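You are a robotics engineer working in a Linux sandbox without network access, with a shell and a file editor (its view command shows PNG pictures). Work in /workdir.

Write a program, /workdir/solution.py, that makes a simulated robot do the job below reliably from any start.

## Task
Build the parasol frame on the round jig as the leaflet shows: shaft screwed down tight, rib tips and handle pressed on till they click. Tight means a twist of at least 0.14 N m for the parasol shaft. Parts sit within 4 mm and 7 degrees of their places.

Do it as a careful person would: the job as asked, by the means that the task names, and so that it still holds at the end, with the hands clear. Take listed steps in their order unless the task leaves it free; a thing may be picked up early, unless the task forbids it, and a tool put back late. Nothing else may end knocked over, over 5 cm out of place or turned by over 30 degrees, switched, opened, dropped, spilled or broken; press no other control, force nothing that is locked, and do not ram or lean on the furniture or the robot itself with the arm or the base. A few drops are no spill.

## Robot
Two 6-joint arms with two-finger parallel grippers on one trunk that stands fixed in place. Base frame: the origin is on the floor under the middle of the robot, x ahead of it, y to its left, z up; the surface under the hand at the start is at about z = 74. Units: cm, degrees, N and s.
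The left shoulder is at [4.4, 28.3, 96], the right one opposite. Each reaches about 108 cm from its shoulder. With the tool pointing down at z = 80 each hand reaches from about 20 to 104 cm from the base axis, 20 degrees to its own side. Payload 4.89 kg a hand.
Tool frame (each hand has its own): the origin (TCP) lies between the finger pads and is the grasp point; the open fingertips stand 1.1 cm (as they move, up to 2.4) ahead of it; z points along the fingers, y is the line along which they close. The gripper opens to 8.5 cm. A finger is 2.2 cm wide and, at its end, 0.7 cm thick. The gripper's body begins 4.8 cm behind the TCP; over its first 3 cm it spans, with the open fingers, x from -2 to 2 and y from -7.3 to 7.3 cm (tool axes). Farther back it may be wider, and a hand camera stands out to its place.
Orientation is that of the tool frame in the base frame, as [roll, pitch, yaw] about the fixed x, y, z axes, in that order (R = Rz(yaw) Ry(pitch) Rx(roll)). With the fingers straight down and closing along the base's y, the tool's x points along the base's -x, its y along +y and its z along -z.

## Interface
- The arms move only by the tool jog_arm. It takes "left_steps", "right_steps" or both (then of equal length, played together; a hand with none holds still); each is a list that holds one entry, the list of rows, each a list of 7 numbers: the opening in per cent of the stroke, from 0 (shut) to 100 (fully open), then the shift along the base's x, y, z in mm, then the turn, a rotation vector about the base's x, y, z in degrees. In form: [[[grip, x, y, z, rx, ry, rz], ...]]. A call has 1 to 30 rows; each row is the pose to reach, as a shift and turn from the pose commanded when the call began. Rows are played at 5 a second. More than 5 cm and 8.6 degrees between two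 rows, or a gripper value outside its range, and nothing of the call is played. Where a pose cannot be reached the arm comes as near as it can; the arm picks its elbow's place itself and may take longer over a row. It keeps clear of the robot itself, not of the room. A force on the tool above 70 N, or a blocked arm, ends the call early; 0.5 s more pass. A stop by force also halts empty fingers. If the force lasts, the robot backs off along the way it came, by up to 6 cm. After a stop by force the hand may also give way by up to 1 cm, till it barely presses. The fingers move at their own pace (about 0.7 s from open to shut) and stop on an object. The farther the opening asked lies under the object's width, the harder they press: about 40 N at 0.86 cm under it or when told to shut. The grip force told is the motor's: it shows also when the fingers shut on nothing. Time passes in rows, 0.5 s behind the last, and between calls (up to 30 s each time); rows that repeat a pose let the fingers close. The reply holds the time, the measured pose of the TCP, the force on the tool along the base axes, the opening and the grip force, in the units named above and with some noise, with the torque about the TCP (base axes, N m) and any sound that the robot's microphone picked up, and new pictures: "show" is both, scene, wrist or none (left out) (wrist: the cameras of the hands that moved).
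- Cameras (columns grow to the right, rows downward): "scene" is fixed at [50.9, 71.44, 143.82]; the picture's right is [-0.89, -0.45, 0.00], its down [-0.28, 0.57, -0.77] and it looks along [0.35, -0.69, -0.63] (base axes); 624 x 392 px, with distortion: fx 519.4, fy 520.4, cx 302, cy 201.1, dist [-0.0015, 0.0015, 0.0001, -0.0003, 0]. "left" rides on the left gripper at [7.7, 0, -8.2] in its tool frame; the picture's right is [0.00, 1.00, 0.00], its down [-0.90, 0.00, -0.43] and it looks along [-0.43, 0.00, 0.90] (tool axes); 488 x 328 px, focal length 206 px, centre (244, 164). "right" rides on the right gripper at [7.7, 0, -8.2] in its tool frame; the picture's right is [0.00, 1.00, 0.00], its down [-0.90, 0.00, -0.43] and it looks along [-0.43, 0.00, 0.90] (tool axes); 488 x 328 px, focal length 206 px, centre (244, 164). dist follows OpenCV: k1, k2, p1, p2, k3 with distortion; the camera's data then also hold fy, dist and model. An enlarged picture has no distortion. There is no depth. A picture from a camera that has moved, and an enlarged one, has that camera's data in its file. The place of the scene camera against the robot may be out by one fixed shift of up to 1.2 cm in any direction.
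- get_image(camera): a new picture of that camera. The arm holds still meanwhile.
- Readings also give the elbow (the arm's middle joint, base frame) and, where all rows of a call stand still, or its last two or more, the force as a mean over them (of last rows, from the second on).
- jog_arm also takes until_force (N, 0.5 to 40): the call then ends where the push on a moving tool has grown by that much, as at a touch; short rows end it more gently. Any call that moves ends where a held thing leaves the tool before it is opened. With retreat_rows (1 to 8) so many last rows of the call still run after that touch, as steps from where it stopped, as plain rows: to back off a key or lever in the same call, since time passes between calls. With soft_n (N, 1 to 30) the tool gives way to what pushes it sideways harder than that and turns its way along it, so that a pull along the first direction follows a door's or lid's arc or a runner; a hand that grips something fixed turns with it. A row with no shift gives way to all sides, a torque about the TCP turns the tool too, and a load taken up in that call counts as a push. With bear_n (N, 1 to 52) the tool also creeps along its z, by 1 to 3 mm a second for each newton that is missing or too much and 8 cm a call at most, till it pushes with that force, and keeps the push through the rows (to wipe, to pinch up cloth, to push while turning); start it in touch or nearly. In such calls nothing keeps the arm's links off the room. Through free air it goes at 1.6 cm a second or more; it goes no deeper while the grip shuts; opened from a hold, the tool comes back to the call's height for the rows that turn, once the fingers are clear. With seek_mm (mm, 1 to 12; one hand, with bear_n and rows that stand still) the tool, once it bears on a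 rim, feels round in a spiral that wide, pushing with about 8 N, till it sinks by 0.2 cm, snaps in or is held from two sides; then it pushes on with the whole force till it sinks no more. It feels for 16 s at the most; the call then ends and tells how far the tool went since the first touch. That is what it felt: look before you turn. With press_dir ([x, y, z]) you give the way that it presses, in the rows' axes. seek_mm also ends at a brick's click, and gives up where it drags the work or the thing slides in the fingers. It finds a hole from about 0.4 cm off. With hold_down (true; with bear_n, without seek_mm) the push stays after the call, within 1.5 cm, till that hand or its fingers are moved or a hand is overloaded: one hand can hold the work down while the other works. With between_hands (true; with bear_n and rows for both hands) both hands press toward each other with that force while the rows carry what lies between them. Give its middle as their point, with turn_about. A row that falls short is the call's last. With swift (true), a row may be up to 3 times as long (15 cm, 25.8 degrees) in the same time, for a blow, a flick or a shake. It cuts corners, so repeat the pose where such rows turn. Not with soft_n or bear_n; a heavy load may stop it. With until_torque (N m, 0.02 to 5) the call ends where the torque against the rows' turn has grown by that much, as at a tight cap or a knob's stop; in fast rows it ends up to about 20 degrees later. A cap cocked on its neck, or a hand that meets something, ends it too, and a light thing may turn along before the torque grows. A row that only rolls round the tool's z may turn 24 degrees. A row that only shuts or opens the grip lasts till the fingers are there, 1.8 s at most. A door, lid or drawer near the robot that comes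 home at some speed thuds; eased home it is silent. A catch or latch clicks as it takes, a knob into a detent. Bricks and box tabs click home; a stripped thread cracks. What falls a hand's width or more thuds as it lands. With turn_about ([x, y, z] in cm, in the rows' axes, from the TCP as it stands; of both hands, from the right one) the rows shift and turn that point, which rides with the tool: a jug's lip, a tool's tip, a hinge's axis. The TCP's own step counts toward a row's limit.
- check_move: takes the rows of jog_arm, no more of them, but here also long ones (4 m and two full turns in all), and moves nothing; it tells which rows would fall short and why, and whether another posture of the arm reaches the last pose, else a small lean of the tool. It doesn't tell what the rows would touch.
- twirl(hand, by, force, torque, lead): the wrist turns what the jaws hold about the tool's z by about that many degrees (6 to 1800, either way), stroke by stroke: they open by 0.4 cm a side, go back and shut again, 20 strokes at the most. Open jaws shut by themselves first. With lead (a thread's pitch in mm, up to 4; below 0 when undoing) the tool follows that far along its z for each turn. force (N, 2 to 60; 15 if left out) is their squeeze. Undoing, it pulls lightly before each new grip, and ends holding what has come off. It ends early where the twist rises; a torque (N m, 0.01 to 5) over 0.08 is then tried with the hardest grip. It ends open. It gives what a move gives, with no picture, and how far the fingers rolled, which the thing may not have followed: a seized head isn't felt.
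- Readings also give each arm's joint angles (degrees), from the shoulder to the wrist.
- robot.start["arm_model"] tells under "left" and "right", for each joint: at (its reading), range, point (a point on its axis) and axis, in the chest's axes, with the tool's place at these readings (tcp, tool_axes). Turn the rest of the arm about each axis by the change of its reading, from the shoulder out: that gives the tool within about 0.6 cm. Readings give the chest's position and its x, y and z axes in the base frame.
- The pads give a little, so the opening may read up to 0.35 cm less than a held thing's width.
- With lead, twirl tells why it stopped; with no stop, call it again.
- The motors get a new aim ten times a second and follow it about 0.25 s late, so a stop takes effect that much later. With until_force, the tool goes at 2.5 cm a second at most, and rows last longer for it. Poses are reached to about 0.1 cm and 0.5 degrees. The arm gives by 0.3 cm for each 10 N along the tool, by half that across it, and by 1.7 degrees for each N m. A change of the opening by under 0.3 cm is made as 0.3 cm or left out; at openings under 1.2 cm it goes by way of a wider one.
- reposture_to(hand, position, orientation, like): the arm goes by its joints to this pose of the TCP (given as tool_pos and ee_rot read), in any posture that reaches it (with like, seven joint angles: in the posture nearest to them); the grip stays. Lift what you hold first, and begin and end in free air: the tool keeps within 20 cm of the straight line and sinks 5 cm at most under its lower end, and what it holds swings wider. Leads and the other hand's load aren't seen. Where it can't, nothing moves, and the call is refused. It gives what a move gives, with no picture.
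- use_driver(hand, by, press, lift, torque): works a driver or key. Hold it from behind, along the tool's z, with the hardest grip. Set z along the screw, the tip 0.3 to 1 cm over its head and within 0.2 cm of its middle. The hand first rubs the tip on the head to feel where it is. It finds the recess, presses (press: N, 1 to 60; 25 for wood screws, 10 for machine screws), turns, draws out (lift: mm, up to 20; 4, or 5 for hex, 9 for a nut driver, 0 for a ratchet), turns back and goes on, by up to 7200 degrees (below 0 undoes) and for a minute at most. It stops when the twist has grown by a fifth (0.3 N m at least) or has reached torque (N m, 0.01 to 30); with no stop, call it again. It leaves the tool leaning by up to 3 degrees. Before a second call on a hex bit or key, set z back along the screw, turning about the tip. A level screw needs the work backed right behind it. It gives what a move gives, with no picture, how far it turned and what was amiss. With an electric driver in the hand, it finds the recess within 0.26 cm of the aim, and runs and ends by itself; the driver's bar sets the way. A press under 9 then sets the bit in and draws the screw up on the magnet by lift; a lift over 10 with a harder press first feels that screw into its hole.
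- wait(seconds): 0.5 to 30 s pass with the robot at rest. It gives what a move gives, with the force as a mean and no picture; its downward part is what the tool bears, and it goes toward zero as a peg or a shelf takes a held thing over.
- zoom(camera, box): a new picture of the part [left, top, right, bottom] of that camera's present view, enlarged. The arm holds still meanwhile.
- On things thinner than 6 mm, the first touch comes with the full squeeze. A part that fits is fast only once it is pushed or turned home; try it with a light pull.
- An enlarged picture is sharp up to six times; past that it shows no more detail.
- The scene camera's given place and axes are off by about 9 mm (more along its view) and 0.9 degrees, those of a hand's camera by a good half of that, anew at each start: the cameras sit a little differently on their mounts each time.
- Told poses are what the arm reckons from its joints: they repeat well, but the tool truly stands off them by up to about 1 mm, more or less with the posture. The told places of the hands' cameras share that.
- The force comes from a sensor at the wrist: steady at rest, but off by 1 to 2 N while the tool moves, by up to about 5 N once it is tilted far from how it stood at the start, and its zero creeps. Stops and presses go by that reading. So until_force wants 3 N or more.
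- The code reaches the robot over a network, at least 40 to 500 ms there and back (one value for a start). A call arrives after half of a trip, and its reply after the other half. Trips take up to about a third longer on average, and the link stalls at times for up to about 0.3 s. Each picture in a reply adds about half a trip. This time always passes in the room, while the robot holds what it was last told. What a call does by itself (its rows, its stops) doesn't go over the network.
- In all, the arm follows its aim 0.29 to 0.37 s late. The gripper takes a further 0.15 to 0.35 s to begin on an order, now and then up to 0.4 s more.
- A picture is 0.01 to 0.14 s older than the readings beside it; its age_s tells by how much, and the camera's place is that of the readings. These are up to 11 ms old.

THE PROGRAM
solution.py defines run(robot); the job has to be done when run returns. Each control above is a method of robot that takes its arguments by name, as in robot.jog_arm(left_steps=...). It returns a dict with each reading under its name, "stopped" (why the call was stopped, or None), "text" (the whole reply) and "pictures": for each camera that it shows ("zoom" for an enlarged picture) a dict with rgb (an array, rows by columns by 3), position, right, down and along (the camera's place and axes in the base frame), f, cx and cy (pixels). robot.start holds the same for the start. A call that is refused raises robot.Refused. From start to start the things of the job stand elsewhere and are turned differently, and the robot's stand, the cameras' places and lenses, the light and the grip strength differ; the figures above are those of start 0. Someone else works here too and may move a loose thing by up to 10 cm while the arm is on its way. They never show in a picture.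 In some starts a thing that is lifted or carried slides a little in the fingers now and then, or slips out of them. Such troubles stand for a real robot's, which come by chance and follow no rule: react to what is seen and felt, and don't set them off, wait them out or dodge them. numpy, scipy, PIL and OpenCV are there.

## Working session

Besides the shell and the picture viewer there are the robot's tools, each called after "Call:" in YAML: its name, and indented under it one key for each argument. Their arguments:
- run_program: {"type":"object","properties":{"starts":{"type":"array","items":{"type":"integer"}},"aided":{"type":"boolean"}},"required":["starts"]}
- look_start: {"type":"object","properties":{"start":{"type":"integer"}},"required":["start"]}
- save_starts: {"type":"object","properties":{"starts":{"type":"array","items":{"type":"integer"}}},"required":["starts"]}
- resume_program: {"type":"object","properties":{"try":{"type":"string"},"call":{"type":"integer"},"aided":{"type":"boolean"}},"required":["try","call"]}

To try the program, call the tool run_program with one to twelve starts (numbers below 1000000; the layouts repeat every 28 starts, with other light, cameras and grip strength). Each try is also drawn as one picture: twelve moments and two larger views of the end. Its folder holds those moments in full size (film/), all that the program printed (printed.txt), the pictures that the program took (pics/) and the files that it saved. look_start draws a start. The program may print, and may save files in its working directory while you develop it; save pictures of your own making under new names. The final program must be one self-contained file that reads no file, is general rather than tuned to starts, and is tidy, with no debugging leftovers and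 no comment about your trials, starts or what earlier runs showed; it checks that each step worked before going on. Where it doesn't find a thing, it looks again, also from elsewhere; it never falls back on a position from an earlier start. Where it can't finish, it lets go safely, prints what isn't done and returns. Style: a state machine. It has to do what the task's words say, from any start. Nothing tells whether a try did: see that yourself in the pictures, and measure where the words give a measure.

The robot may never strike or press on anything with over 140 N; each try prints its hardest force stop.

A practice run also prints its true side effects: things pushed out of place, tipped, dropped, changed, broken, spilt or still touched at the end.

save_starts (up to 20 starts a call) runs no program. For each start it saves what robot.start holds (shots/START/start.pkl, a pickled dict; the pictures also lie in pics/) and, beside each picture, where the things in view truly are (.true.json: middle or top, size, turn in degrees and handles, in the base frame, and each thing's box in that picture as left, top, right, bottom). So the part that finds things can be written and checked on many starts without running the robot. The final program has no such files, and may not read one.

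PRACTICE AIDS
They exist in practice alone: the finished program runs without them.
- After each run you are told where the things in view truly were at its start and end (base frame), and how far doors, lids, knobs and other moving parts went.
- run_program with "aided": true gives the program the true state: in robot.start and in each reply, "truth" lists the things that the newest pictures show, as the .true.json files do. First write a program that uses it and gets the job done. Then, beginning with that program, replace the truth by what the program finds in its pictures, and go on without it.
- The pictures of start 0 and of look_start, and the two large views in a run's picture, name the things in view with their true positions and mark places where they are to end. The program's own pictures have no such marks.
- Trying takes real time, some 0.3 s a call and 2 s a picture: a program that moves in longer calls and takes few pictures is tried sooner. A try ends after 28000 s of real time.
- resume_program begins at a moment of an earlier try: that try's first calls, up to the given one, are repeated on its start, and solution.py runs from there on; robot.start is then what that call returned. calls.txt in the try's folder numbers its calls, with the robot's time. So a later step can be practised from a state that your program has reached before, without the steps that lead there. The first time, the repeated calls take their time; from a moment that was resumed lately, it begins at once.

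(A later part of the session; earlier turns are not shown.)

```bash
cd /workdir && wc -l src/*.py dev/*.py tools/* && cat src/a_*.py src/b_*.py src/c_*.py
```

```text
   204 src/a_geometry.py
    87 src/b_robot_model.py
    49 src/c_colours.py
   150 src/d_parts.py
   199 src/e_vision.py
   127 src/f_finding.py
   240 src/g_motion.py
    77 src/h_survey.py
   156 src/i_planning.py
   186 src/j_handling.py
   209 src/k_job.py
    45 dev/base0.py
    37 dev/cal0.py
    36 dev/cal1.py
    31 dev/e1.py
    29 dev/e2.py
    14 dev/e3.py
    25 dev/e4.py
    33 dev/e5.py
    28 dev/e6.py
    63 dev/exp.py
    39 dev/kin0.py
    15 dev/log.py
    28 dev/meas.py
     8 dev/meas2.py
    18 dev/meas3.py
    30 dev/off.py
    32 dev/rot.py
     8 dev/s1.py
    88 dev/vis0.py
     2 tools/e
     9 tools/ed.py
     3 tools/mk.sh
    16 tools/mont.py
    21 tools/ortho.py
    12 tools/showlog.py
     3 tools/sv.py
    28 tools/ts.py
  2385 total
"""Builds the parasol frame on its jig. Units: cm, degrees, N; poses are 4x4 matrices in the base frame."""
import itertools
from dataclasses import dataclass, field
from enum import Enum, auto
from functools import cached_property, lru_cache
from typing import NamedTuple

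import cv2
import numpy as np
from numpy.linalg import inv, norm
from scipy.optimize import least_squares
from scipy.sparse.csgraph import dijkstra
from scipy.spatial.transform import Rotation


class Trouble(Exception):
    """A step did not work; the message says what was seen or felt."""


# ---------------------------------------------------------------- geometry

X, Y, Z = np.eye(3)


def frame(position=(0, 0, 0), axes=np.eye(3)):
    position, axes = np.asarray(position, float), np.asarray(axes, float)
    pose = np.zeros(np.broadcast_shapes(position.shape[:-1], axes.shape[:-2]) + (4, 4))
    pose[..., :3, :3], pose[..., :3, 3], pose[..., 3, 3] = axes, position, 1
    return pose


def shift(x=0.0, y=0.0, z=0.0):
    return frame((x, y, z))


def turn(axis, degrees):
    return frame(axes=Rotation.from_rotvec(np.multiply.outer(degrees, axis), degrees=True).as_matrix())


def twist(six):
    """Pose from a shift and a rotation vector."""
    return frame(six[:3], cv2.Rodrigues(np.radians(six[3:6]))[0])


def rotation_vector(axes):
    return Rotation.from_matrix(axes).as_rotvec(degrees=True)


def origin(pose):
    return pose[..., :3, 3]


def heading(vector):
    return np.degrees(np.arctan2(vector[1], vector[0]))


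def unit(vectors):
    return vectors / np.maximum(norm(vectors, axis=-1, keepdims=True), 1e-9)


def angle_between(a, b):
    return np.degrees(np.arccos(np.clip((unit(a) * unit(b)).sum(-1), -1, 1)))


def lean(poses):
    """How far a tool or camera points away from straight down."""
    return angle_between(poses[..., :3, 2], -Z)


def apply(pose, points):
    points = np.asarray(points, float)
    if points.ndim == 1:
        return pose[..., :3, :3] @ points + origin(pose)
    return points @ np.swapaxes(pose[..., :3, :3], -1, -2) + pose[..., None, :3, 3]


def difference(target, pose):
    """Shift and rotation vector, in base axes, that lead from pose to target."""
    return origin(target) - origin(pose), rotation_vector(target[..., :3, :3] @ np.swapaxes(pose[..., :3, :3], -1, -2))


def about(point, motion):
    """The motion carried out round a point instead of round the origin."""
    return frame(point) @ motion @ frame(-np.asarray(point, float))


class Solid(NamedTuple):
    """A box whose upright edges are rounded outward by `radius`; with no width of its own it is a cylinder."""
    pose: np.ndarray
    half: np.ndarray
    radius: float

    @property
    def extent(self):
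        return self.half + [self.radius, self.radius, 0]


def block(xs, ys, zs):
    bounds = np.array([xs, ys, zs], float)
    return Solid(frame(bounds.mean(1)), np.ptp(bounds, axis=1) / 2, 0.0)


def drum(radius, bottom, top):
    return Solid(shift(z=(bottom + top) / 2), np.array([0, 0, (top - bottom) / 2]), radius)


def capsule(a, b, radius):
    """A cylinder that holds all points within `radius` of the line from a to b."""
    axes = Rotation.align_vectors(b - a, Z)[0].as_matrix()
    return Solid(frame((a + b) / 2, axes), np.array([0, 0, norm(b - a) / 2 + radius]), radius)


def beam(a, b, width, height):
    """A bar between two points of the x-z plane."""
    a, b = np.array([a[0], 0, a[1]]), np.array([b[0], 0, b[1]])
    pose = frame((a + b) / 2) @ turn(Y, -heading((b - a)[[0, 2]]))
    return Solid(pose, np.array([norm(b - a), width, height]) / 2, 0.0)


def moved(pose, solids):
    return [solid._replace(pose=pose @ solid.pose) for solid in solids]


def grown(solids, margin):
    return [Solid(solid.pose, solid.half + margin * Z, solid.radius + margin) for solid in solids]


def corners(xs, ys, zs):
    return np.array(list(itertools.product(xs, ys, zs)), float)


def ring(radius, height, count=48):
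    angles = np.arange(count) * 2 * np.pi / count
    return np.stack([radius * np.cos(angles), radius * np.sin(angles), np.full(count, float(height))], 1)


def lathe(*profile, count=48):
    """Convex slices of a turned body, from (radius, height) pairs."""
    return [np.vstack([ring(*a, count), ring(*b, count)]) for a, b in zip(profile, profile[1:])]


def vertices(solid):
    if solid.radius:
        return apply(solid.pose, lathe((solid.radius, -solid.half[2]), (solid.radius, solid.half[2]), count=16)[0])
    return apply(solid.pose, corners(*zip(-solid.half, solid.half)))


def balls(solids):
    """Rows of (x, y, z, radius) that fill the solids."""
    rows = []
    for solid in solids:
        radius = solid.extent.min()
        spans = solid.extent - radius
        centres = corners(*(np.linspace(-s, s, int(np.ceil(1.2 * s / radius)) + 1) for s in spans))
        if solid.radius > radius:
            centres = ring(spans[0], 0, int(np.ceil(4 * spans[0] / radius)) + 3)
        rows += [(*centre, radius) for centre in apply(solid.pose, centres)]
        if not solid.radius:
            rows += [(*corner, 0.0) for corner in vertices(solid)]
    return np.array(rows)


def gaps(solids, centres, radii, cap=3.0):
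    """Distance from each ball to the nearest solid, `cap` at the most."""
    points = centres.reshape(-1, 3).astype(np.float32)
    radii = np.broadcast_to(radii, centres.shape[:-1]).ravel().astype(np.float32)
    order = np.argsort(points[:, 2] - radii)
    points, radii = points[order], radii[order]
    bottoms = points[:, 2] - radii - cap
    low = np.minimum.accumulate(points - radii[:, None]) - cap
    high = np.maximum.accumulate(points + radii[:, None]) + cap
    nearest = np.full(len(points), cap, np.float32)
    for solid in solids:
        axes, middle = solid.pose[:3, :3].astype(np.float32), origin(solid.pose).astype(np.float32)
        size = np.abs(axes) @ solid.extent
        n = np.searchsorted(bottoms, np.float32(middle[2] + size[2]))
        if n == 0 or (middle + size < low[n - 1]).any() or (middle - size > high[n - 1]).any():
            continue
        x, y, z = np.abs(axes.T @ (points[:n] - middle).T) - solid.half[:, None].astype(np.float32)
        flat = np.hypot(np.maximum(x, 0), np.maximum(y, 0)) + np.minimum(np.maximum(x, y), 0) - solid.radius
        full = np.hypot(np.maximum(flat, 0), np.maximum(z, 0)) + np.minimum(np.maximum(flat, z), 0)
        nearest[:n] = np.minimum(nearest[:n], full - radii[:n])
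    result = np.empty_like(nearest)
    result[order] = nearest
    return result.reshape(centres.shape[:-1])


def hidden(solids, eyes, points, margin=0.0):
    """Whether a solid, grown by `margin`, lies on the line from each eye to its point."""
    eyes, points = np.broadcast_arrays(eyes, points)
    result = np.zeros(points.shape[:-1], bool)
    for solid in solids:
        start = (eyes - origin(solid.pose)) @ solid.pose[:3, :3]
        way = (points - eyes) @ solid.pose[:3, :3] + 1e-9
        middle, spread = -start / way, (solid.extent + margin) / np.abs(way)
        enter, leave = np.maximum((middle - spread).max(-1), 0), np.minimum((middle + spread).min(-1), 1)
        if solid.radius:
            speed = (way[..., :2] ** 2).sum(-1)
            closest = -(start[..., :2] * way[..., :2]).sum(-1) / speed
            room = closest ** 2 - ((start[..., :2] ** 2).sum(-1) - (solid.radius + margin) ** 2) / speed
            chord = np.sqrt(np.maximum(room, 0))
            enter, leave = np.maximum(enter, closest - chord), np.minimum(leave, closest + chord)
        result |= enter < leave
    return result
# ---------------------------------------------------------------- model of the arms

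UPPER_ARM, FOREARM, WRIST_SIDE, WRIST_AHEAD, HAND_LENGTH = 42.5, 39.2, 13.4, 10.0, 24.2
JOINT_LOW = np.array([-100, -50, 7, -62, 14, -171.0])
JOINT_HIGH = np.array([100, 108, 150, 268, 166, 171.0])
JOINT_LEVER = np.array([1.4, 1.4, 0.8, 0.45, 0.42, 0.2])
STROKE = 8.5
DOWN = frame(axes=np.diag([-1.0, 1, -1]))


def shoulder(sign):
    """Where the first two joints meet; `sign` is +1 for the right arm and -1 for the left."""
    return np.array([6.0, -42.0 * sign, 96.0])


def forward(sign, joints):
    """Tool poses, and the links as (end, end, radius), for rows of joint angles."""
    q = np.moveaxis(np.radians(joints), -1, 0)[..., None]
    outward = X * np.cos(q[0]) + Y * np.sin(sign * q[0])
    inward = sign * np.cross(Z, outward)

    def leaning(angle):
        return outward * np.sin(angle) + Z * np.cos(angle)

    pitch = q[1] + q[2] - q[3] + np.pi / 2
    ahead = leaning(pitch)
    z = leaning(pitch + np.pi / 2) * np.sin(q[4]) + inward * np.cos(q[4])
    x = -ahead * np.cos(q[5]) - np.cross(z, ahead) * np.sin(sign * q[5])
    elbow = shoulder(sign) + UPPER_ARM * leaning(q[1])
    wrist = elbow + FOREARM * leaning(q[1] + q[2])
    knuckle = wrist + WRIST_SIDE * inward
    pose = frame(knuckle + WRIST_AHEAD * ahead + HAND_LENGTH * z, np.stack([x, np.cross(z, x), z], -1))
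    return pose, [(shoulder(sign) + 13.8 * inward, elbow + 13.8 * inward, 7.0), (elbow, elbow + 14 * inward, 7.5),
                  (elbow, wrist, 5.2), (wrist - 2 * inward, knuckle, 5.0),
                  (knuckle - 2.2 * ahead, knuckle + WRIST_AHEAD * ahead, 4.8)]


def inverse(sign, poses):
    """Joint angles with the elbow up for tool poses; NaN where a pose is out of reach."""
    x, z = poses[..., :3, 0], poses[..., :3, 2]
    flange = origin(poses) - HAND_LENGTH * z - shoulder(sign)
    with np.errstate(invalid="ignore", divide="ignore"):
        pan = np.arctan2(flange[..., 1], flange[..., 0]) - sign * np.arcsin(WRIST_SIDE / norm(flange[..., :2], axis=-1))
        outward = np.stack([np.cos(pan), np.sin(pan), 0 * pan], -1)
        across = np.cross(Z, outward)
        ahead = unit(np.cross(z, across))
        wrist = flange - WRIST_AHEAD * ahead
        far, up = (wrist * outward).sum(-1), wrist[..., 2]
        bend = np.arccos((far ** 2 + up ** 2 - UPPER_ARM ** 2 - FOREARM ** 2) / (2 * UPPER_ARM * FOREARM))
        lift = np.arctan2(far, up) - np.arctan2(FOREARM * np.sin(bend), UPPER_ARM + FOREARM * np.cos(bend))
        pitch = lift + bend + np.pi / 2 - np.arctan2((ahead * outward).sum(-1), ahead[..., 2])
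        swing = np.arccos(sign * (z * across).sum(-1))
        roll = sign * np.arctan2(-(x * np.cross(z, ahead)).sum(-1), -(x * ahead).sum(-1))
        joints = np.degrees(np.stack([sign * pan, lift, bend, pitch, swing, roll], -1))
        allowed = ((joints > JOINT_LOW) & (joints < JOINT_HIGH)).all(-1, keepdims=True)
    return np.where(allowed, joints, np.nan)


def strain(joints):
    """Cost of a posture, rising toward the ends of the joints' ranges; infinite out of reach."""
    room = np.minimum(joints - JOINT_LOW, JOINT_HIGH - joints)
    cost = (np.maximum(1 - room / [20, 20, 32, 25, 35, 15], 0) ** 2) @ [3, 3, 6, 3, 3, 3]
    return np.nan_to_num(cost, nan=np.inf)


def fingertip(width):
    """How far the fingertips stand ahead of the TCP at an opening."""
    return np.sqrt(5.75 ** 2 - (width / 2 - 0.55) ** 2) - 3.35


def hand_solids(width):
    """The hand in the tool frame; the first two solids are the pads."""
    tip, face = fingertip(width), width / 2
    finger = [block((-1.1, 1.1), (face, face + 0.7), (tip - 3.75, tip)),
              block((-0.75, 0.75), (face + 0.4, face + 1.3), (tip - 3.75, tip - 0.6)),
              block((-1.95, 1.95), (face + 0.3, face + 3.1), (tip - 6.2, tip - 3.75)),
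              block((-1.6, 1.6), (3.0, 6.3 + face / 4.25), (-9.0, -4.8))]
    body = [block((-2, 2), (-4.2, 4.2), (-10, -4.8)), drum(4.0, -31.0, -8.5), block((-5.5, -3), (-1.7, 1.7), (-12, -8)),
            beam((3.5, -12.0), (9.6, -9.0), 3.0, 2.4)]
    return [half for solid in finger for half in (solid, *moved(turn(Z, 180), [solid]))] + body


@lru_cache(maxsize=None)
def hand_balls(width):
    """Balls that fill the hand, with a margin round all but the fingers' ends."""
    solids = hand_solids(width)
    return np.vstack([balls(solids[:4]), balls(solids[4:]) + [0, 0, 0, 0.45]])
# ---------------------------------------------------------------- colours
# Each function tells, from 0 to 1, how well balanced (r, g, b) values fit a material.

TABLE_COLOUR = np.array([98.0, 115.0, 89.0])


def ramp(value, zero, one):
    return np.clip((value - zero) / (one - zero), 0, 1)


def red(r, g, b):
    return ramp(r / np.maximum(g, b), 1.2, 1.6) * ramp((r - g) / np.maximum(r - b, 1), 0.62, 0.8)


def blue(r, g, b):
    return ramp(b / r, 1.2, 1.6) * ramp(b / g, 1.0, 1.2)


def green(r, g, b):
    return ramp(g / r, 1.03, 1.11) * ramp(b / g, 0.91, 0.84)


def wood(r, g, b):
    return ramp(r / g, 1.03, 1.17) * ramp(b / g, 0.92, 0.82) * ramp(b / g, 0.35, 0.5) * (1 - red(r, g, b))


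def brass(r, g, b):
    return ramp(b / g, 0.55, 0.42) * ramp(r / g, 1.7, 1.45) * ramp(g, 20, 35)


def steel(r, g, b):
    return ramp(b / g, 0.82, 0.9) * ramp(np.abs(r / g - 1), 0.2, 0.12) * ramp(g, 35, 55)


def mirror(r, g, b):
    """Polished steel, seen from above. From the side it shows what is round it, and only contrast tells its edges."""
    return steel(r, g, b)


def paper(r, g, b):
    return ramp(r / g, 0.92, 0.98) * ramp(b / g, 0.8, 0.88) * ramp(g, 35, 55)


def black(r, g, b):
    return ramp(g, 105, 75) * ramp((b + 20) / (np.maximum(r, g) + 20), 0.82, 0.9) * ramp(b / r, 1.55, 1.3)


def likeness(material, colours):
    return material(*np.moveaxis(colours + 3, -1, 0))
```

```bash
cd /workdir && cat src/d_*.py src/e_*.py
```

```text
# ---------------------------------------------------------------- models of the things

ROUND = 15


class Station(NamedTuple):
    """A place to grip: the pads close along its y, and the untilted tool points along its -z."""
    pose: np.ndarray
    width: float
    cost: float = 0.0
    squeeze: float = 1.0
    tilts: range = range(-180, 180, 10)


@dataclass(eq=False)
class Kind:
    """Solids for keeping clear, and convex pieces by material for seeing.

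    A part's origin lies at the end that goes in first, and it is fitted along its -z. It looks the same after a turn
    of `symmetry` about z. On a flat top it can rest with any of the `leanings` about x. Once fitted, it may
    still shift along and turn about its axes by `wobble`.
    A holder's first solid is its flat top, and its `berths` are the poses of the parts that it is made to hold.
    """
    name: str
    solids: list
    shapes: dict
    stations: list = field(default_factory=list)
    berths: dict = field(default_factory=dict)
    symmetry: int = ROUND
    leanings: tuple = (0,)
    wobble: tuple = (0.02, 0.02, 0.02, 0, 0, 0)
    detail: int = 90

    @cached_property
    def balls(self):
        return balls(self.solids)

    @cached_property
    def points(self):
        return np.vstack([piece for pieces in self.shapes.values() for piece in pieces])

    @cached_property
    def middle(self):
        return (self.points.min(0) + self.points.max(0)) / 2

    @cached_property
    def radius(self):
        return norm(self.points - self.middle, axis=1).max()

    @cached_property
    def spins(self):
        return turn(Z, np.arange(0, 360, self.symmetry))

    def rests(self, leaning, step):
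        """Poses in which it rests with its middle over the origin, turned in steps about the vertical."""
        pose = turn(X, leaning)
        x, y, _ = apply(pose, self.middle)
        pose = shift(-x, -y, -apply(pose, self.points)[:, 2].min() if leaning else 0) @ pose
        return turn(Z, np.arange(0, 360 if leaning % 180 else self.symmetry, step)) @ pose


def either_way(*stations):
    return [station._replace(pose=station.pose @ turn(Z, angle)) for station in stations for angle in (0, 180)]


def wooden(name, solids, **more):
    return Kind(name, solids, {wood: [vertices(solid) for solid in solids]}, **more)


CROWN_RIM = np.array([(r * np.cos(a), r * np.sin(a), z) for r in (2.0, 2.6) for z in (2.8, 3.37)
                      for a in np.linspace(0.28 / r, np.pi / 3 - 0.28 / r, 7)])
CROWN = Kind("crown", [drum(0.8, 0, 1.8), drum(2.6, 1.8, 3.4), drum(0.3, 3.4, 5.6)],
             {red: lathe((2.6, 1.82), (2.6, 2.8)) + list(apply(turn(Z, 60 * np.arange(6)), CROWN_RIM))
              + [apply(turn(Z, 30), lathe((0.8, 0.03), (0.8, 1.9), count=6)[0])]},
             [Station(shift(z=2.6) @ turn(Z, angle), 5.2) for angle in (10, 30, 50)],
             symmetry=60, leanings=(0, 43), wobble=(0.05, 0.05, 0.03, 0.4, 0.4, 2), detail=160)

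RIB_PIN = np.array([1.68, 3.85])
RIB_LINE = np.array([(1.42, 4.675), (3.6, 4.675), (8.1, 5.2), (13.0, 6.57), (17.15, 8.25)]) - RIB_PIN
RIB_END = shift(RIB_LINE[-1, 0], 0, RIB_LINE[-1, 1]) @ turn(Y, 68) @ shift(z=0.1)
SPIGOT = 1.33


def rib_point(radius):
    return shift(radius - RIB_PIN[0], 0, np.interp(radius - RIB_PIN[0], *RIB_LINE.T))


RIB = Kind("rib", [beam(a, b, 0.4, 0.55) for a, b in zip(RIB_LINE, RIB_LINE[1:])] + [drum(0.2, 0, 0.6)]
           + moved(RIB_END, [drum(0.17, 0, SPIGOT)]),
           {black: [np.vstack([corners([x], (-0.2, 0.2), (z - 0.275, z + 0.275)) for x, z in ends])
                    for ends in zip(RIB_LINE, RIB_LINE[1:])]},
           either_way(*[Station(rib_point(radius), 0.4, cost) for radius, cost in ((4.6, 0.3), (6.5, 0), (9, 0.4), (14, 3))],
                      Station(rib_point(15) @ turn(Y, -22) @ turn(X, 90), 0.52, 4)),
           symmetry=360, leanings=(90, -90), wobble=(0.08, 0.08, 0.03, 1, 0.3, 1.5), detail=130)
KEEPER = Kind("keeper disc", [drum(2.4, 0, 0.9)], {steel: lathe((2.38, 0.84), (2.38, 0.9))}, [Station(shift(z=0.55), 4.8)])
SHAFT = Kind("shaft", [drum(1.0, 0, 4), drum(0.5, 4, 15)],
             {brass: lathe((1.0, 0), (1.0, 4)), mirror: lathe((0.5, 4), (0.5, 15))},
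             [Station(shift(z=height), 1.0, cost) for height, cost in ((6, 0), (9.5, 0.2), (13.5, 0.5))],
             leanings=(91,), wobble=(0.08, 0.08, 0.05, 0.8, 0.8, 0))
RUNNER = Kind("runner", [drum(0.85, 0, 2.2), drum(1.2, 2.2, 3.2)],
              {red: lathe((0.85, 0), (0.83, 2.1), (1.16, 2.4), (1.16, 3.2))}, [Station(shift(z=2.8), 2.35)],
              leanings=(0, 82.6, 180))
HANDLE = Kind("handle", [drum(1.35, 0, 2.7), drum(1.5, 2.7, 5.5)],
              {red: [np.vstack(lathe((1.2, 0), (1.28, 0.15), (1.47, 3.6), (1.47, 4.9), (1.2, 5.5)))]},
              [Station(shift(z=4.2), 2.95)], leanings=(0, 86.8, 180))
TIP = Kind("rib tip", [drum(0.5, 0, 2.55)],
           {red: [np.vstack(lathe((0.43, 0), (0.48, 0.08), (0.45, 1.3), (0.4, 1.68))),
                  np.vstack(lathe((0.4, 1.68), (0.5, 2.0), (0.49, 2.2), (0.41, 2.4), (0.2, 2.55)))]},
           [Station(shift(z=1.45), 1.0)] + either_way(Station(shift(z=1.275) @ turn(X, 90), 2.55, 0.5, 0.28, range(1))),
           leanings=(89.4,))

FORKS = turn(Z, 30 + 60 * np.arange(6))
FORK_SPAN = (10.78, 11.52)
FORK_PIECES = [corners(FORK_SPAN, (-0.88, 0.88), (1.2, 5.6))] + [
    np.vstack([corners(FORK_SPAN, (0.25 * s, 0.88 * s), (5.6, 6.25)), corners(FORK_SPAN, (0.62 * s, 0.88 * s), [6.9])])
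    for s in (-1, 1)]
JIG = Kind("jig", [drum(13.5, 0, 1.2), drum(1.7, 1.2, 3.4)]
           + [solid for fork in FORKS for solid in moved(fork, [block(FORK_SPAN, (-0.88, 0.88), (1.2, 6.9))])],
           {blue: lathe((1.7, 1.2), (1.7, 3.4)) + [apply(fork, piece) for fork in FORKS for piece in FORK_PIECES],
            wood: lathe((13.5, 0), (13.5, 1.2), count=120)}, symmetry=60, detail=200)
RACK = wooden("rack", [block((-7.66, 4.69), (-9.2, 9.2), (0, 0.6)), block((-6.92, -6.1), (-9.15, 9.15), (0, 2.8)),
                       block((3.1, 3.9), (-9.15, 9.15), (0, 4.7))],
              berths={RIB: [shift(-8.19, 3.1 * (k - 2.5), 1.37) for k in range(6)]}, symmetry=360)
STAND = wooden("stand", [block((-7.96, 7.96), (-3, 3), (0, 2.66))],
               berths={SHAFT: [shift(x, 0, 0.4) for x in (-4.9, 4.9)]}, symmetry=180)
TRAY = wooden("tray", [block((-2.15, 2.15), (-9.96, 9.96), (0, 0.8)), block((-0.83, 0.83), (-9.5, 9.5), (0.8, 1.1))],
              symmetry=180)
SHEET = shift(z=0.57) @ turn(Y, 30)
LEAFLET = Kind("leaflet", [block((-0.3, 17), (-21, 21), (0, 0.6))] + moved(SHEET, [block((-0.1, 6), (-21.2, 21.2), (0, 30))]),
               {paper: [apply(SHEET, corners((0, 0.2), (-21, 21), (0, 29.7))), corners((0, 15), (-21, 21), (0, 0.4))]},
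               symmetry=360, detail=160)


def carried(kind, pose):
    """The balls that fill a thing in a pose."""
    return np.column_stack([apply(pose, kind.balls[:, :3]), kind.balls[:, 3]])


@dataclass(eq=False)
class Thing:
    kind: Kind
    pose: np.ndarray

    @property
    def solids(self):
        return moved(self.pose, self.kind.solids)

    @property
    def middle(self):
        return apply(self.pose, self.kind.middle)
# ---------------------------------------------------------------- matching models to pictures


@dataclass
class Lens:
    """Corrections for one hand camera: of its pose, its focal length and its colours."""
    mount: np.ndarray = field(default_factory=frame)
    scale: float = 1.0
    gain: np.ndarray = field(default_factory=lambda: np.ones(3))

    def balance(self, rgb):
        """Sets the gain by a picture whose greenest part is the table."""
        colours = cv2.blur(rgb.astype(np.float32), (9, 9)).reshape(-1, 3)
        greenness = colours[:, 1] / (colours[:, 0] + colours[:, 2] + 30)
        self.gain = TABLE_COLOUR / np.median(colours[greenness > np.percentile(greenness, 80)], axis=0)


class View:
    """A picture, its camera, and the solids of the robot as it stood."""

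    def __init__(self, picture, lens, robot):
        self.lens, self.robot, self.raw = lens, robot, picture["rgb"]
        axes = np.column_stack([picture[name] for name in ("right", "down", "along")])
        self.told = frame(picture["position"], Rotation.from_matrix(axes).as_matrix())
        self.told_focal, self.centre = picture["f"], np.array([picture["cx"], picture["cy"]]) - 0.5
        self.maps = {}

    @property
    def pose(self):
        return self.told @ self.lens.mount

    @property
    def focal(self):
        return self.told_focal * self.lens.scale

    @cached_property
    def rgb(self):
        return cv2.GaussianBlur((self.raw * self.lens.gain).astype(np.float32), (0, 0), 0.6)

    @cached_property
    def open(self):
        """Mask of the pixels that do not show the robot."""
        mask = np.ones(self.raw.shape[:2], np.uint8)
        for solid in self.robot:
            points = vertices(solid)
            ahead = apply(inv(self.pose), points)[:, 2] > 1.5
            if ahead.mean() > 0.5:
                cv2.fillConvexPoly(mask, cv2.convexHull(self.pixels(points[ahead]).astype(np.int32)), 0)
        return mask

    def pixels(self, points):
        local = apply(inv(self.pose), points)
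        return self.centre + self.focal * local[..., :2] / np.maximum(local[..., 2:], 0.5)

    def grain(self, points):
        """The size of a pixel at these points."""
        return norm(points - origin(self.pose), axis=-1) / self.focal

    def within(self, pixels):
        return ((pixels > 4) & (pixels < np.array(self.raw.shape[1::-1]) - 5)).all(-1)

    def shows(self, material, points):
        """Likeness to a material where points fall in the picture; NaN where they are out of view."""
        if material not in self.maps:
            values = np.where(self.open, likeness(material, self.rgb), np.nan)
            self.maps[material] = np.pad(values, 1, constant_values=np.nan)
        values = self.maps[material]
        pixels = np.clip(self.pixels(points) + 1.5, 0, np.array(values.shape[::-1]) - 1).astype(int)
        return values[pixels[..., 1], pixels[..., 0]]


def outline(pieces, pose, view, count):
    """Points on the outline of convex pieces, and the unit directions in which the outline faces there."""
    pieces = [apply(pose, piece) for piece in pieces]
    hulls = []
    for piece in pieces:
        pixels = view.pixels(piece)
        order = cv2.convexHull(pixels.astype(np.float32), returnPoints=False)[:, 0]
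        sides = np.roll(pixels[order], -1, 0) - pixels[order]
        hulls.append((piece[order], np.roll(piece[order], -1, 0), pixels[order], sides[:, ::-1] * [1, -1]))
    starts, ends, _, outward = map(np.concatenate, zip(*hulls))
    along = np.r_[0, np.cumsum(norm(outward, axis=1) + 1e-6)]
    samples = count * min(len(pieces), 3)
    places = np.interp((np.arange(samples) + 0.5) / samples * along[-1], along, np.arange(len(along)))
    side = places.astype(int)
    points = starts[side] + (places - side)[:, None] * (ends - starts)[side]
    outward = unit(outward[side])
    beyond = view.pixels(points) + 1.5 * outward
    free = np.all([(beyond @ normals.T > (normals * pixels).sum(1)).any(1) for _, _, pixels, normals in hulls], 0)
    facing = unit(np.cross(points - origin(view.pose), (ends - starts)[side]))
    facing *= np.sign(((facing @ view.pose[:3, :2]) * outward).sum(1))[:, None]
    return points[free], facing[free]


def find_edges(view, material, points, facing, reach):
    """How far outward of each outline point the material ends, in cm; NaN where no such edge is within reach."""
    pixels = view.pixels(points)
    way = 100 * (view.pixels(points + 0.01 * facing) - pixels)
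    step = max(0.5 / np.median(norm(way, axis=1)), reach / 30)
    count = int(np.ceil(reach / step))
    offsets = step * np.arange(-count - 9, count + 10)
    grid = (pixels[:, None] + offsets[:, None] * way[:, None]).astype(np.float32)
    colours = cv2.remap(view.rgb, grid[..., 0], grid[..., 1], cv2.INTER_LINEAR, borderMode=cv2.BORDER_REPLICATE)
    at, rows = np.arange(9, len(offsets) - 9), np.arange(len(points))
    contrast = norm(colours[:, at + 2] - colours[:, at - 2], axis=2)
    if material is mirror:
        ending = ramp(contrast, 3, 13)
    else:
        alike = likeness(material, colours)
        beyond = np.minimum(alike[:, at + 4], alike[:, at + 9]) * ramp(contrast, 150, 80)
        ending = np.maximum(alike[:, at - 3], alike[:, at - 6]) * (1 - beyond)
    best = (ending * (contrast + 10) * (1 - 0.5 * np.abs(offsets[at]) / (count * step))).argmax(1)
    window = colours[rows[:, None], at[best, None] + np.arange(-6, 7)]
    inner, outer = window[:, :2].mean(1, keepdims=True), window[:, -2:].mean(1, keepdims=True)
    share = ((window - outer) * (inner - outer)).sum(2) / (((inner - outer) ** 2).sum(2) + 1e-6)
    found = offsets[at[best]] + step * (np.clip(share, -0.2, 1.2).sum(1) - 6.5)
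    return np.where(ending[rows, best] > 0.4, found, np.nan)


@dataclass(eq=False)
class Guess:
    """A pose to be refined. `slack` is how far it may shift along and turn about the axes of `pivot`."""
    kind: Kind
    pose: np.ndarray
    slack: tuple
    pivot: np.ndarray = None
    around: list = field(default_factory=list)
    support: float = 0.0
    seen: float = 0.0

    def __post_init__(self):
        if self.pivot is None:
            self.pivot = frame(apply(self.pose, self.kind.middle))
        if self.kind.symmetry == ROUND:
            self.slack = self.slack * np.r_[1, 1, 1, 1 - (self.pose[:3, 2] @ self.pivot[:3, :3]) ** 2]

    @property
    def rating(self):
        return self.support * min(self.seen, 1)

    def edges(self, view, drift, reach):
        """Visible outline points, their directions and distances to edges, and the visible share of the outline."""
        found, total = [(np.zeros((0, 3)), np.zeros((0, 3)), np.zeros(0))], 1e-6
        eye = origin(view.pose)
        for material, pieces in self.kind.shapes.items():
            points, facing = outline(pieces, frame(drift) @ self.pose, view, self.kind.detail)
            total += len(points)
            toward = unit(eye - points)
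            visible = view.within(view.pixels(points))
            if visible.any():
                visible &= ~hidden(self.around, eye, points + 0.3 * toward)
                visible &= ~hidden(view.robot, eye - 4 * toward, points - (15 if material is black else 0) * toward, 0.05)
            if visible.any():
                points, facing = points[visible], facing[visible]
                found.append((points, facing, find_edges(view, material, points, facing, reach)))
        points, facing, offsets = map(np.concatenate, zip(*found))
        return points, facing, offsets, len(points) / total


def leverage(pivot, points, facing):
    """How far outline points move outward for each cm and degree of motion in the pivot's axes."""
    return np.hstack([facing @ pivot[:3, :3], np.radians(np.cross(points - origin(pivot), facing) @ pivot[:3, :3])])


def refine(guesses, views, reach, drift=0.05, lens=None):
    """Moves the guesses till their outlines meet the edges in the views, and rates how well they do.

    Each camera may stand off its told place by about `drift`. If a lens is given, it is corrected as well.
    """
    slack = np.r_[np.ravel([guess.slack for guess in guesses]), [drift] * 3 * len(views), [0.6] * 6, 0.01] + 1e-5
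    state, first_view = np.zeros(len(slack)), 6 * len(guesses)
    for span in np.geomspace(reach, min(reach, 0.15), 4 if reach > 0.3 else 2):
        blocks = []
        for (i, guess), (j, view) in itertools.product(enumerate(guesses), enumerate(views)):
            place = slice(first_view + 3 * j, first_view + 3 * j + 3)
            points, facing, offsets, seen = guess.edges(view, state[place], span)
            points, facing, found = points[offsets == offsets], facing[offsets == offsets], offsets[offsets == offsets]
            rows = np.zeros((len(found), len(slack)))
            rows[:, 6 * i:6 * i + 6], rows[:, place] = leverage(guess.pivot, points, facing), facing
            if lens:
                rows[:, -7:-1] = -leverage(view.pose, points, facing)
                rows[:, -1] = -(facing @ view.pose[:3, 2]) * apply(inv(view.pose), points)[:, 2]
            blocks.append((rows, found, view.grain(points), np.full(len(found), seen / max(len(offsets), 1)),
                           np.full(len(found), i), [(i, seen)]))
        rows, offsets, blur, shares, owners, seen = map(np.concatenate, zip(*blocks))
        step, noise = np.zeros(len(slack)), 0.025 + 0.4 * blur
        for spread in span / np.array([2, 3, 5, 8, 12]):
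            weights = 30 * shares / noise ** 2 / (1 + ((offsets - rows @ step) / np.maximum(spread, noise)) ** 2) ** 1.5
            step = np.linalg.solve(rows.T * weights @ rows + np.diag(slack ** -2.0),
                                   rows.T @ (weights * offsets) - state / slack ** 2)
        state += step
        met = shares * ramp(np.abs(offsets - rows @ step) / noise, 4, 0.5)
        for i, guess in enumerate(guesses):
            motion = guess.pivot @ twist(step[6 * i:6 * i + 6]) @ inv(guess.pivot)
            guess.pose, guess.pivot = motion @ guess.pose, motion @ guess.pivot
            guess.seen = seen[seen[:, 0] == i, 1].sum()
            guess.support = met[owners == i].sum() / max(guess.seen, 0.12)
        if lens:
            lens.mount, lens.scale = lens.mount @ twist(step[-7:-1]), lens.scale * (1 + step[-1])
```

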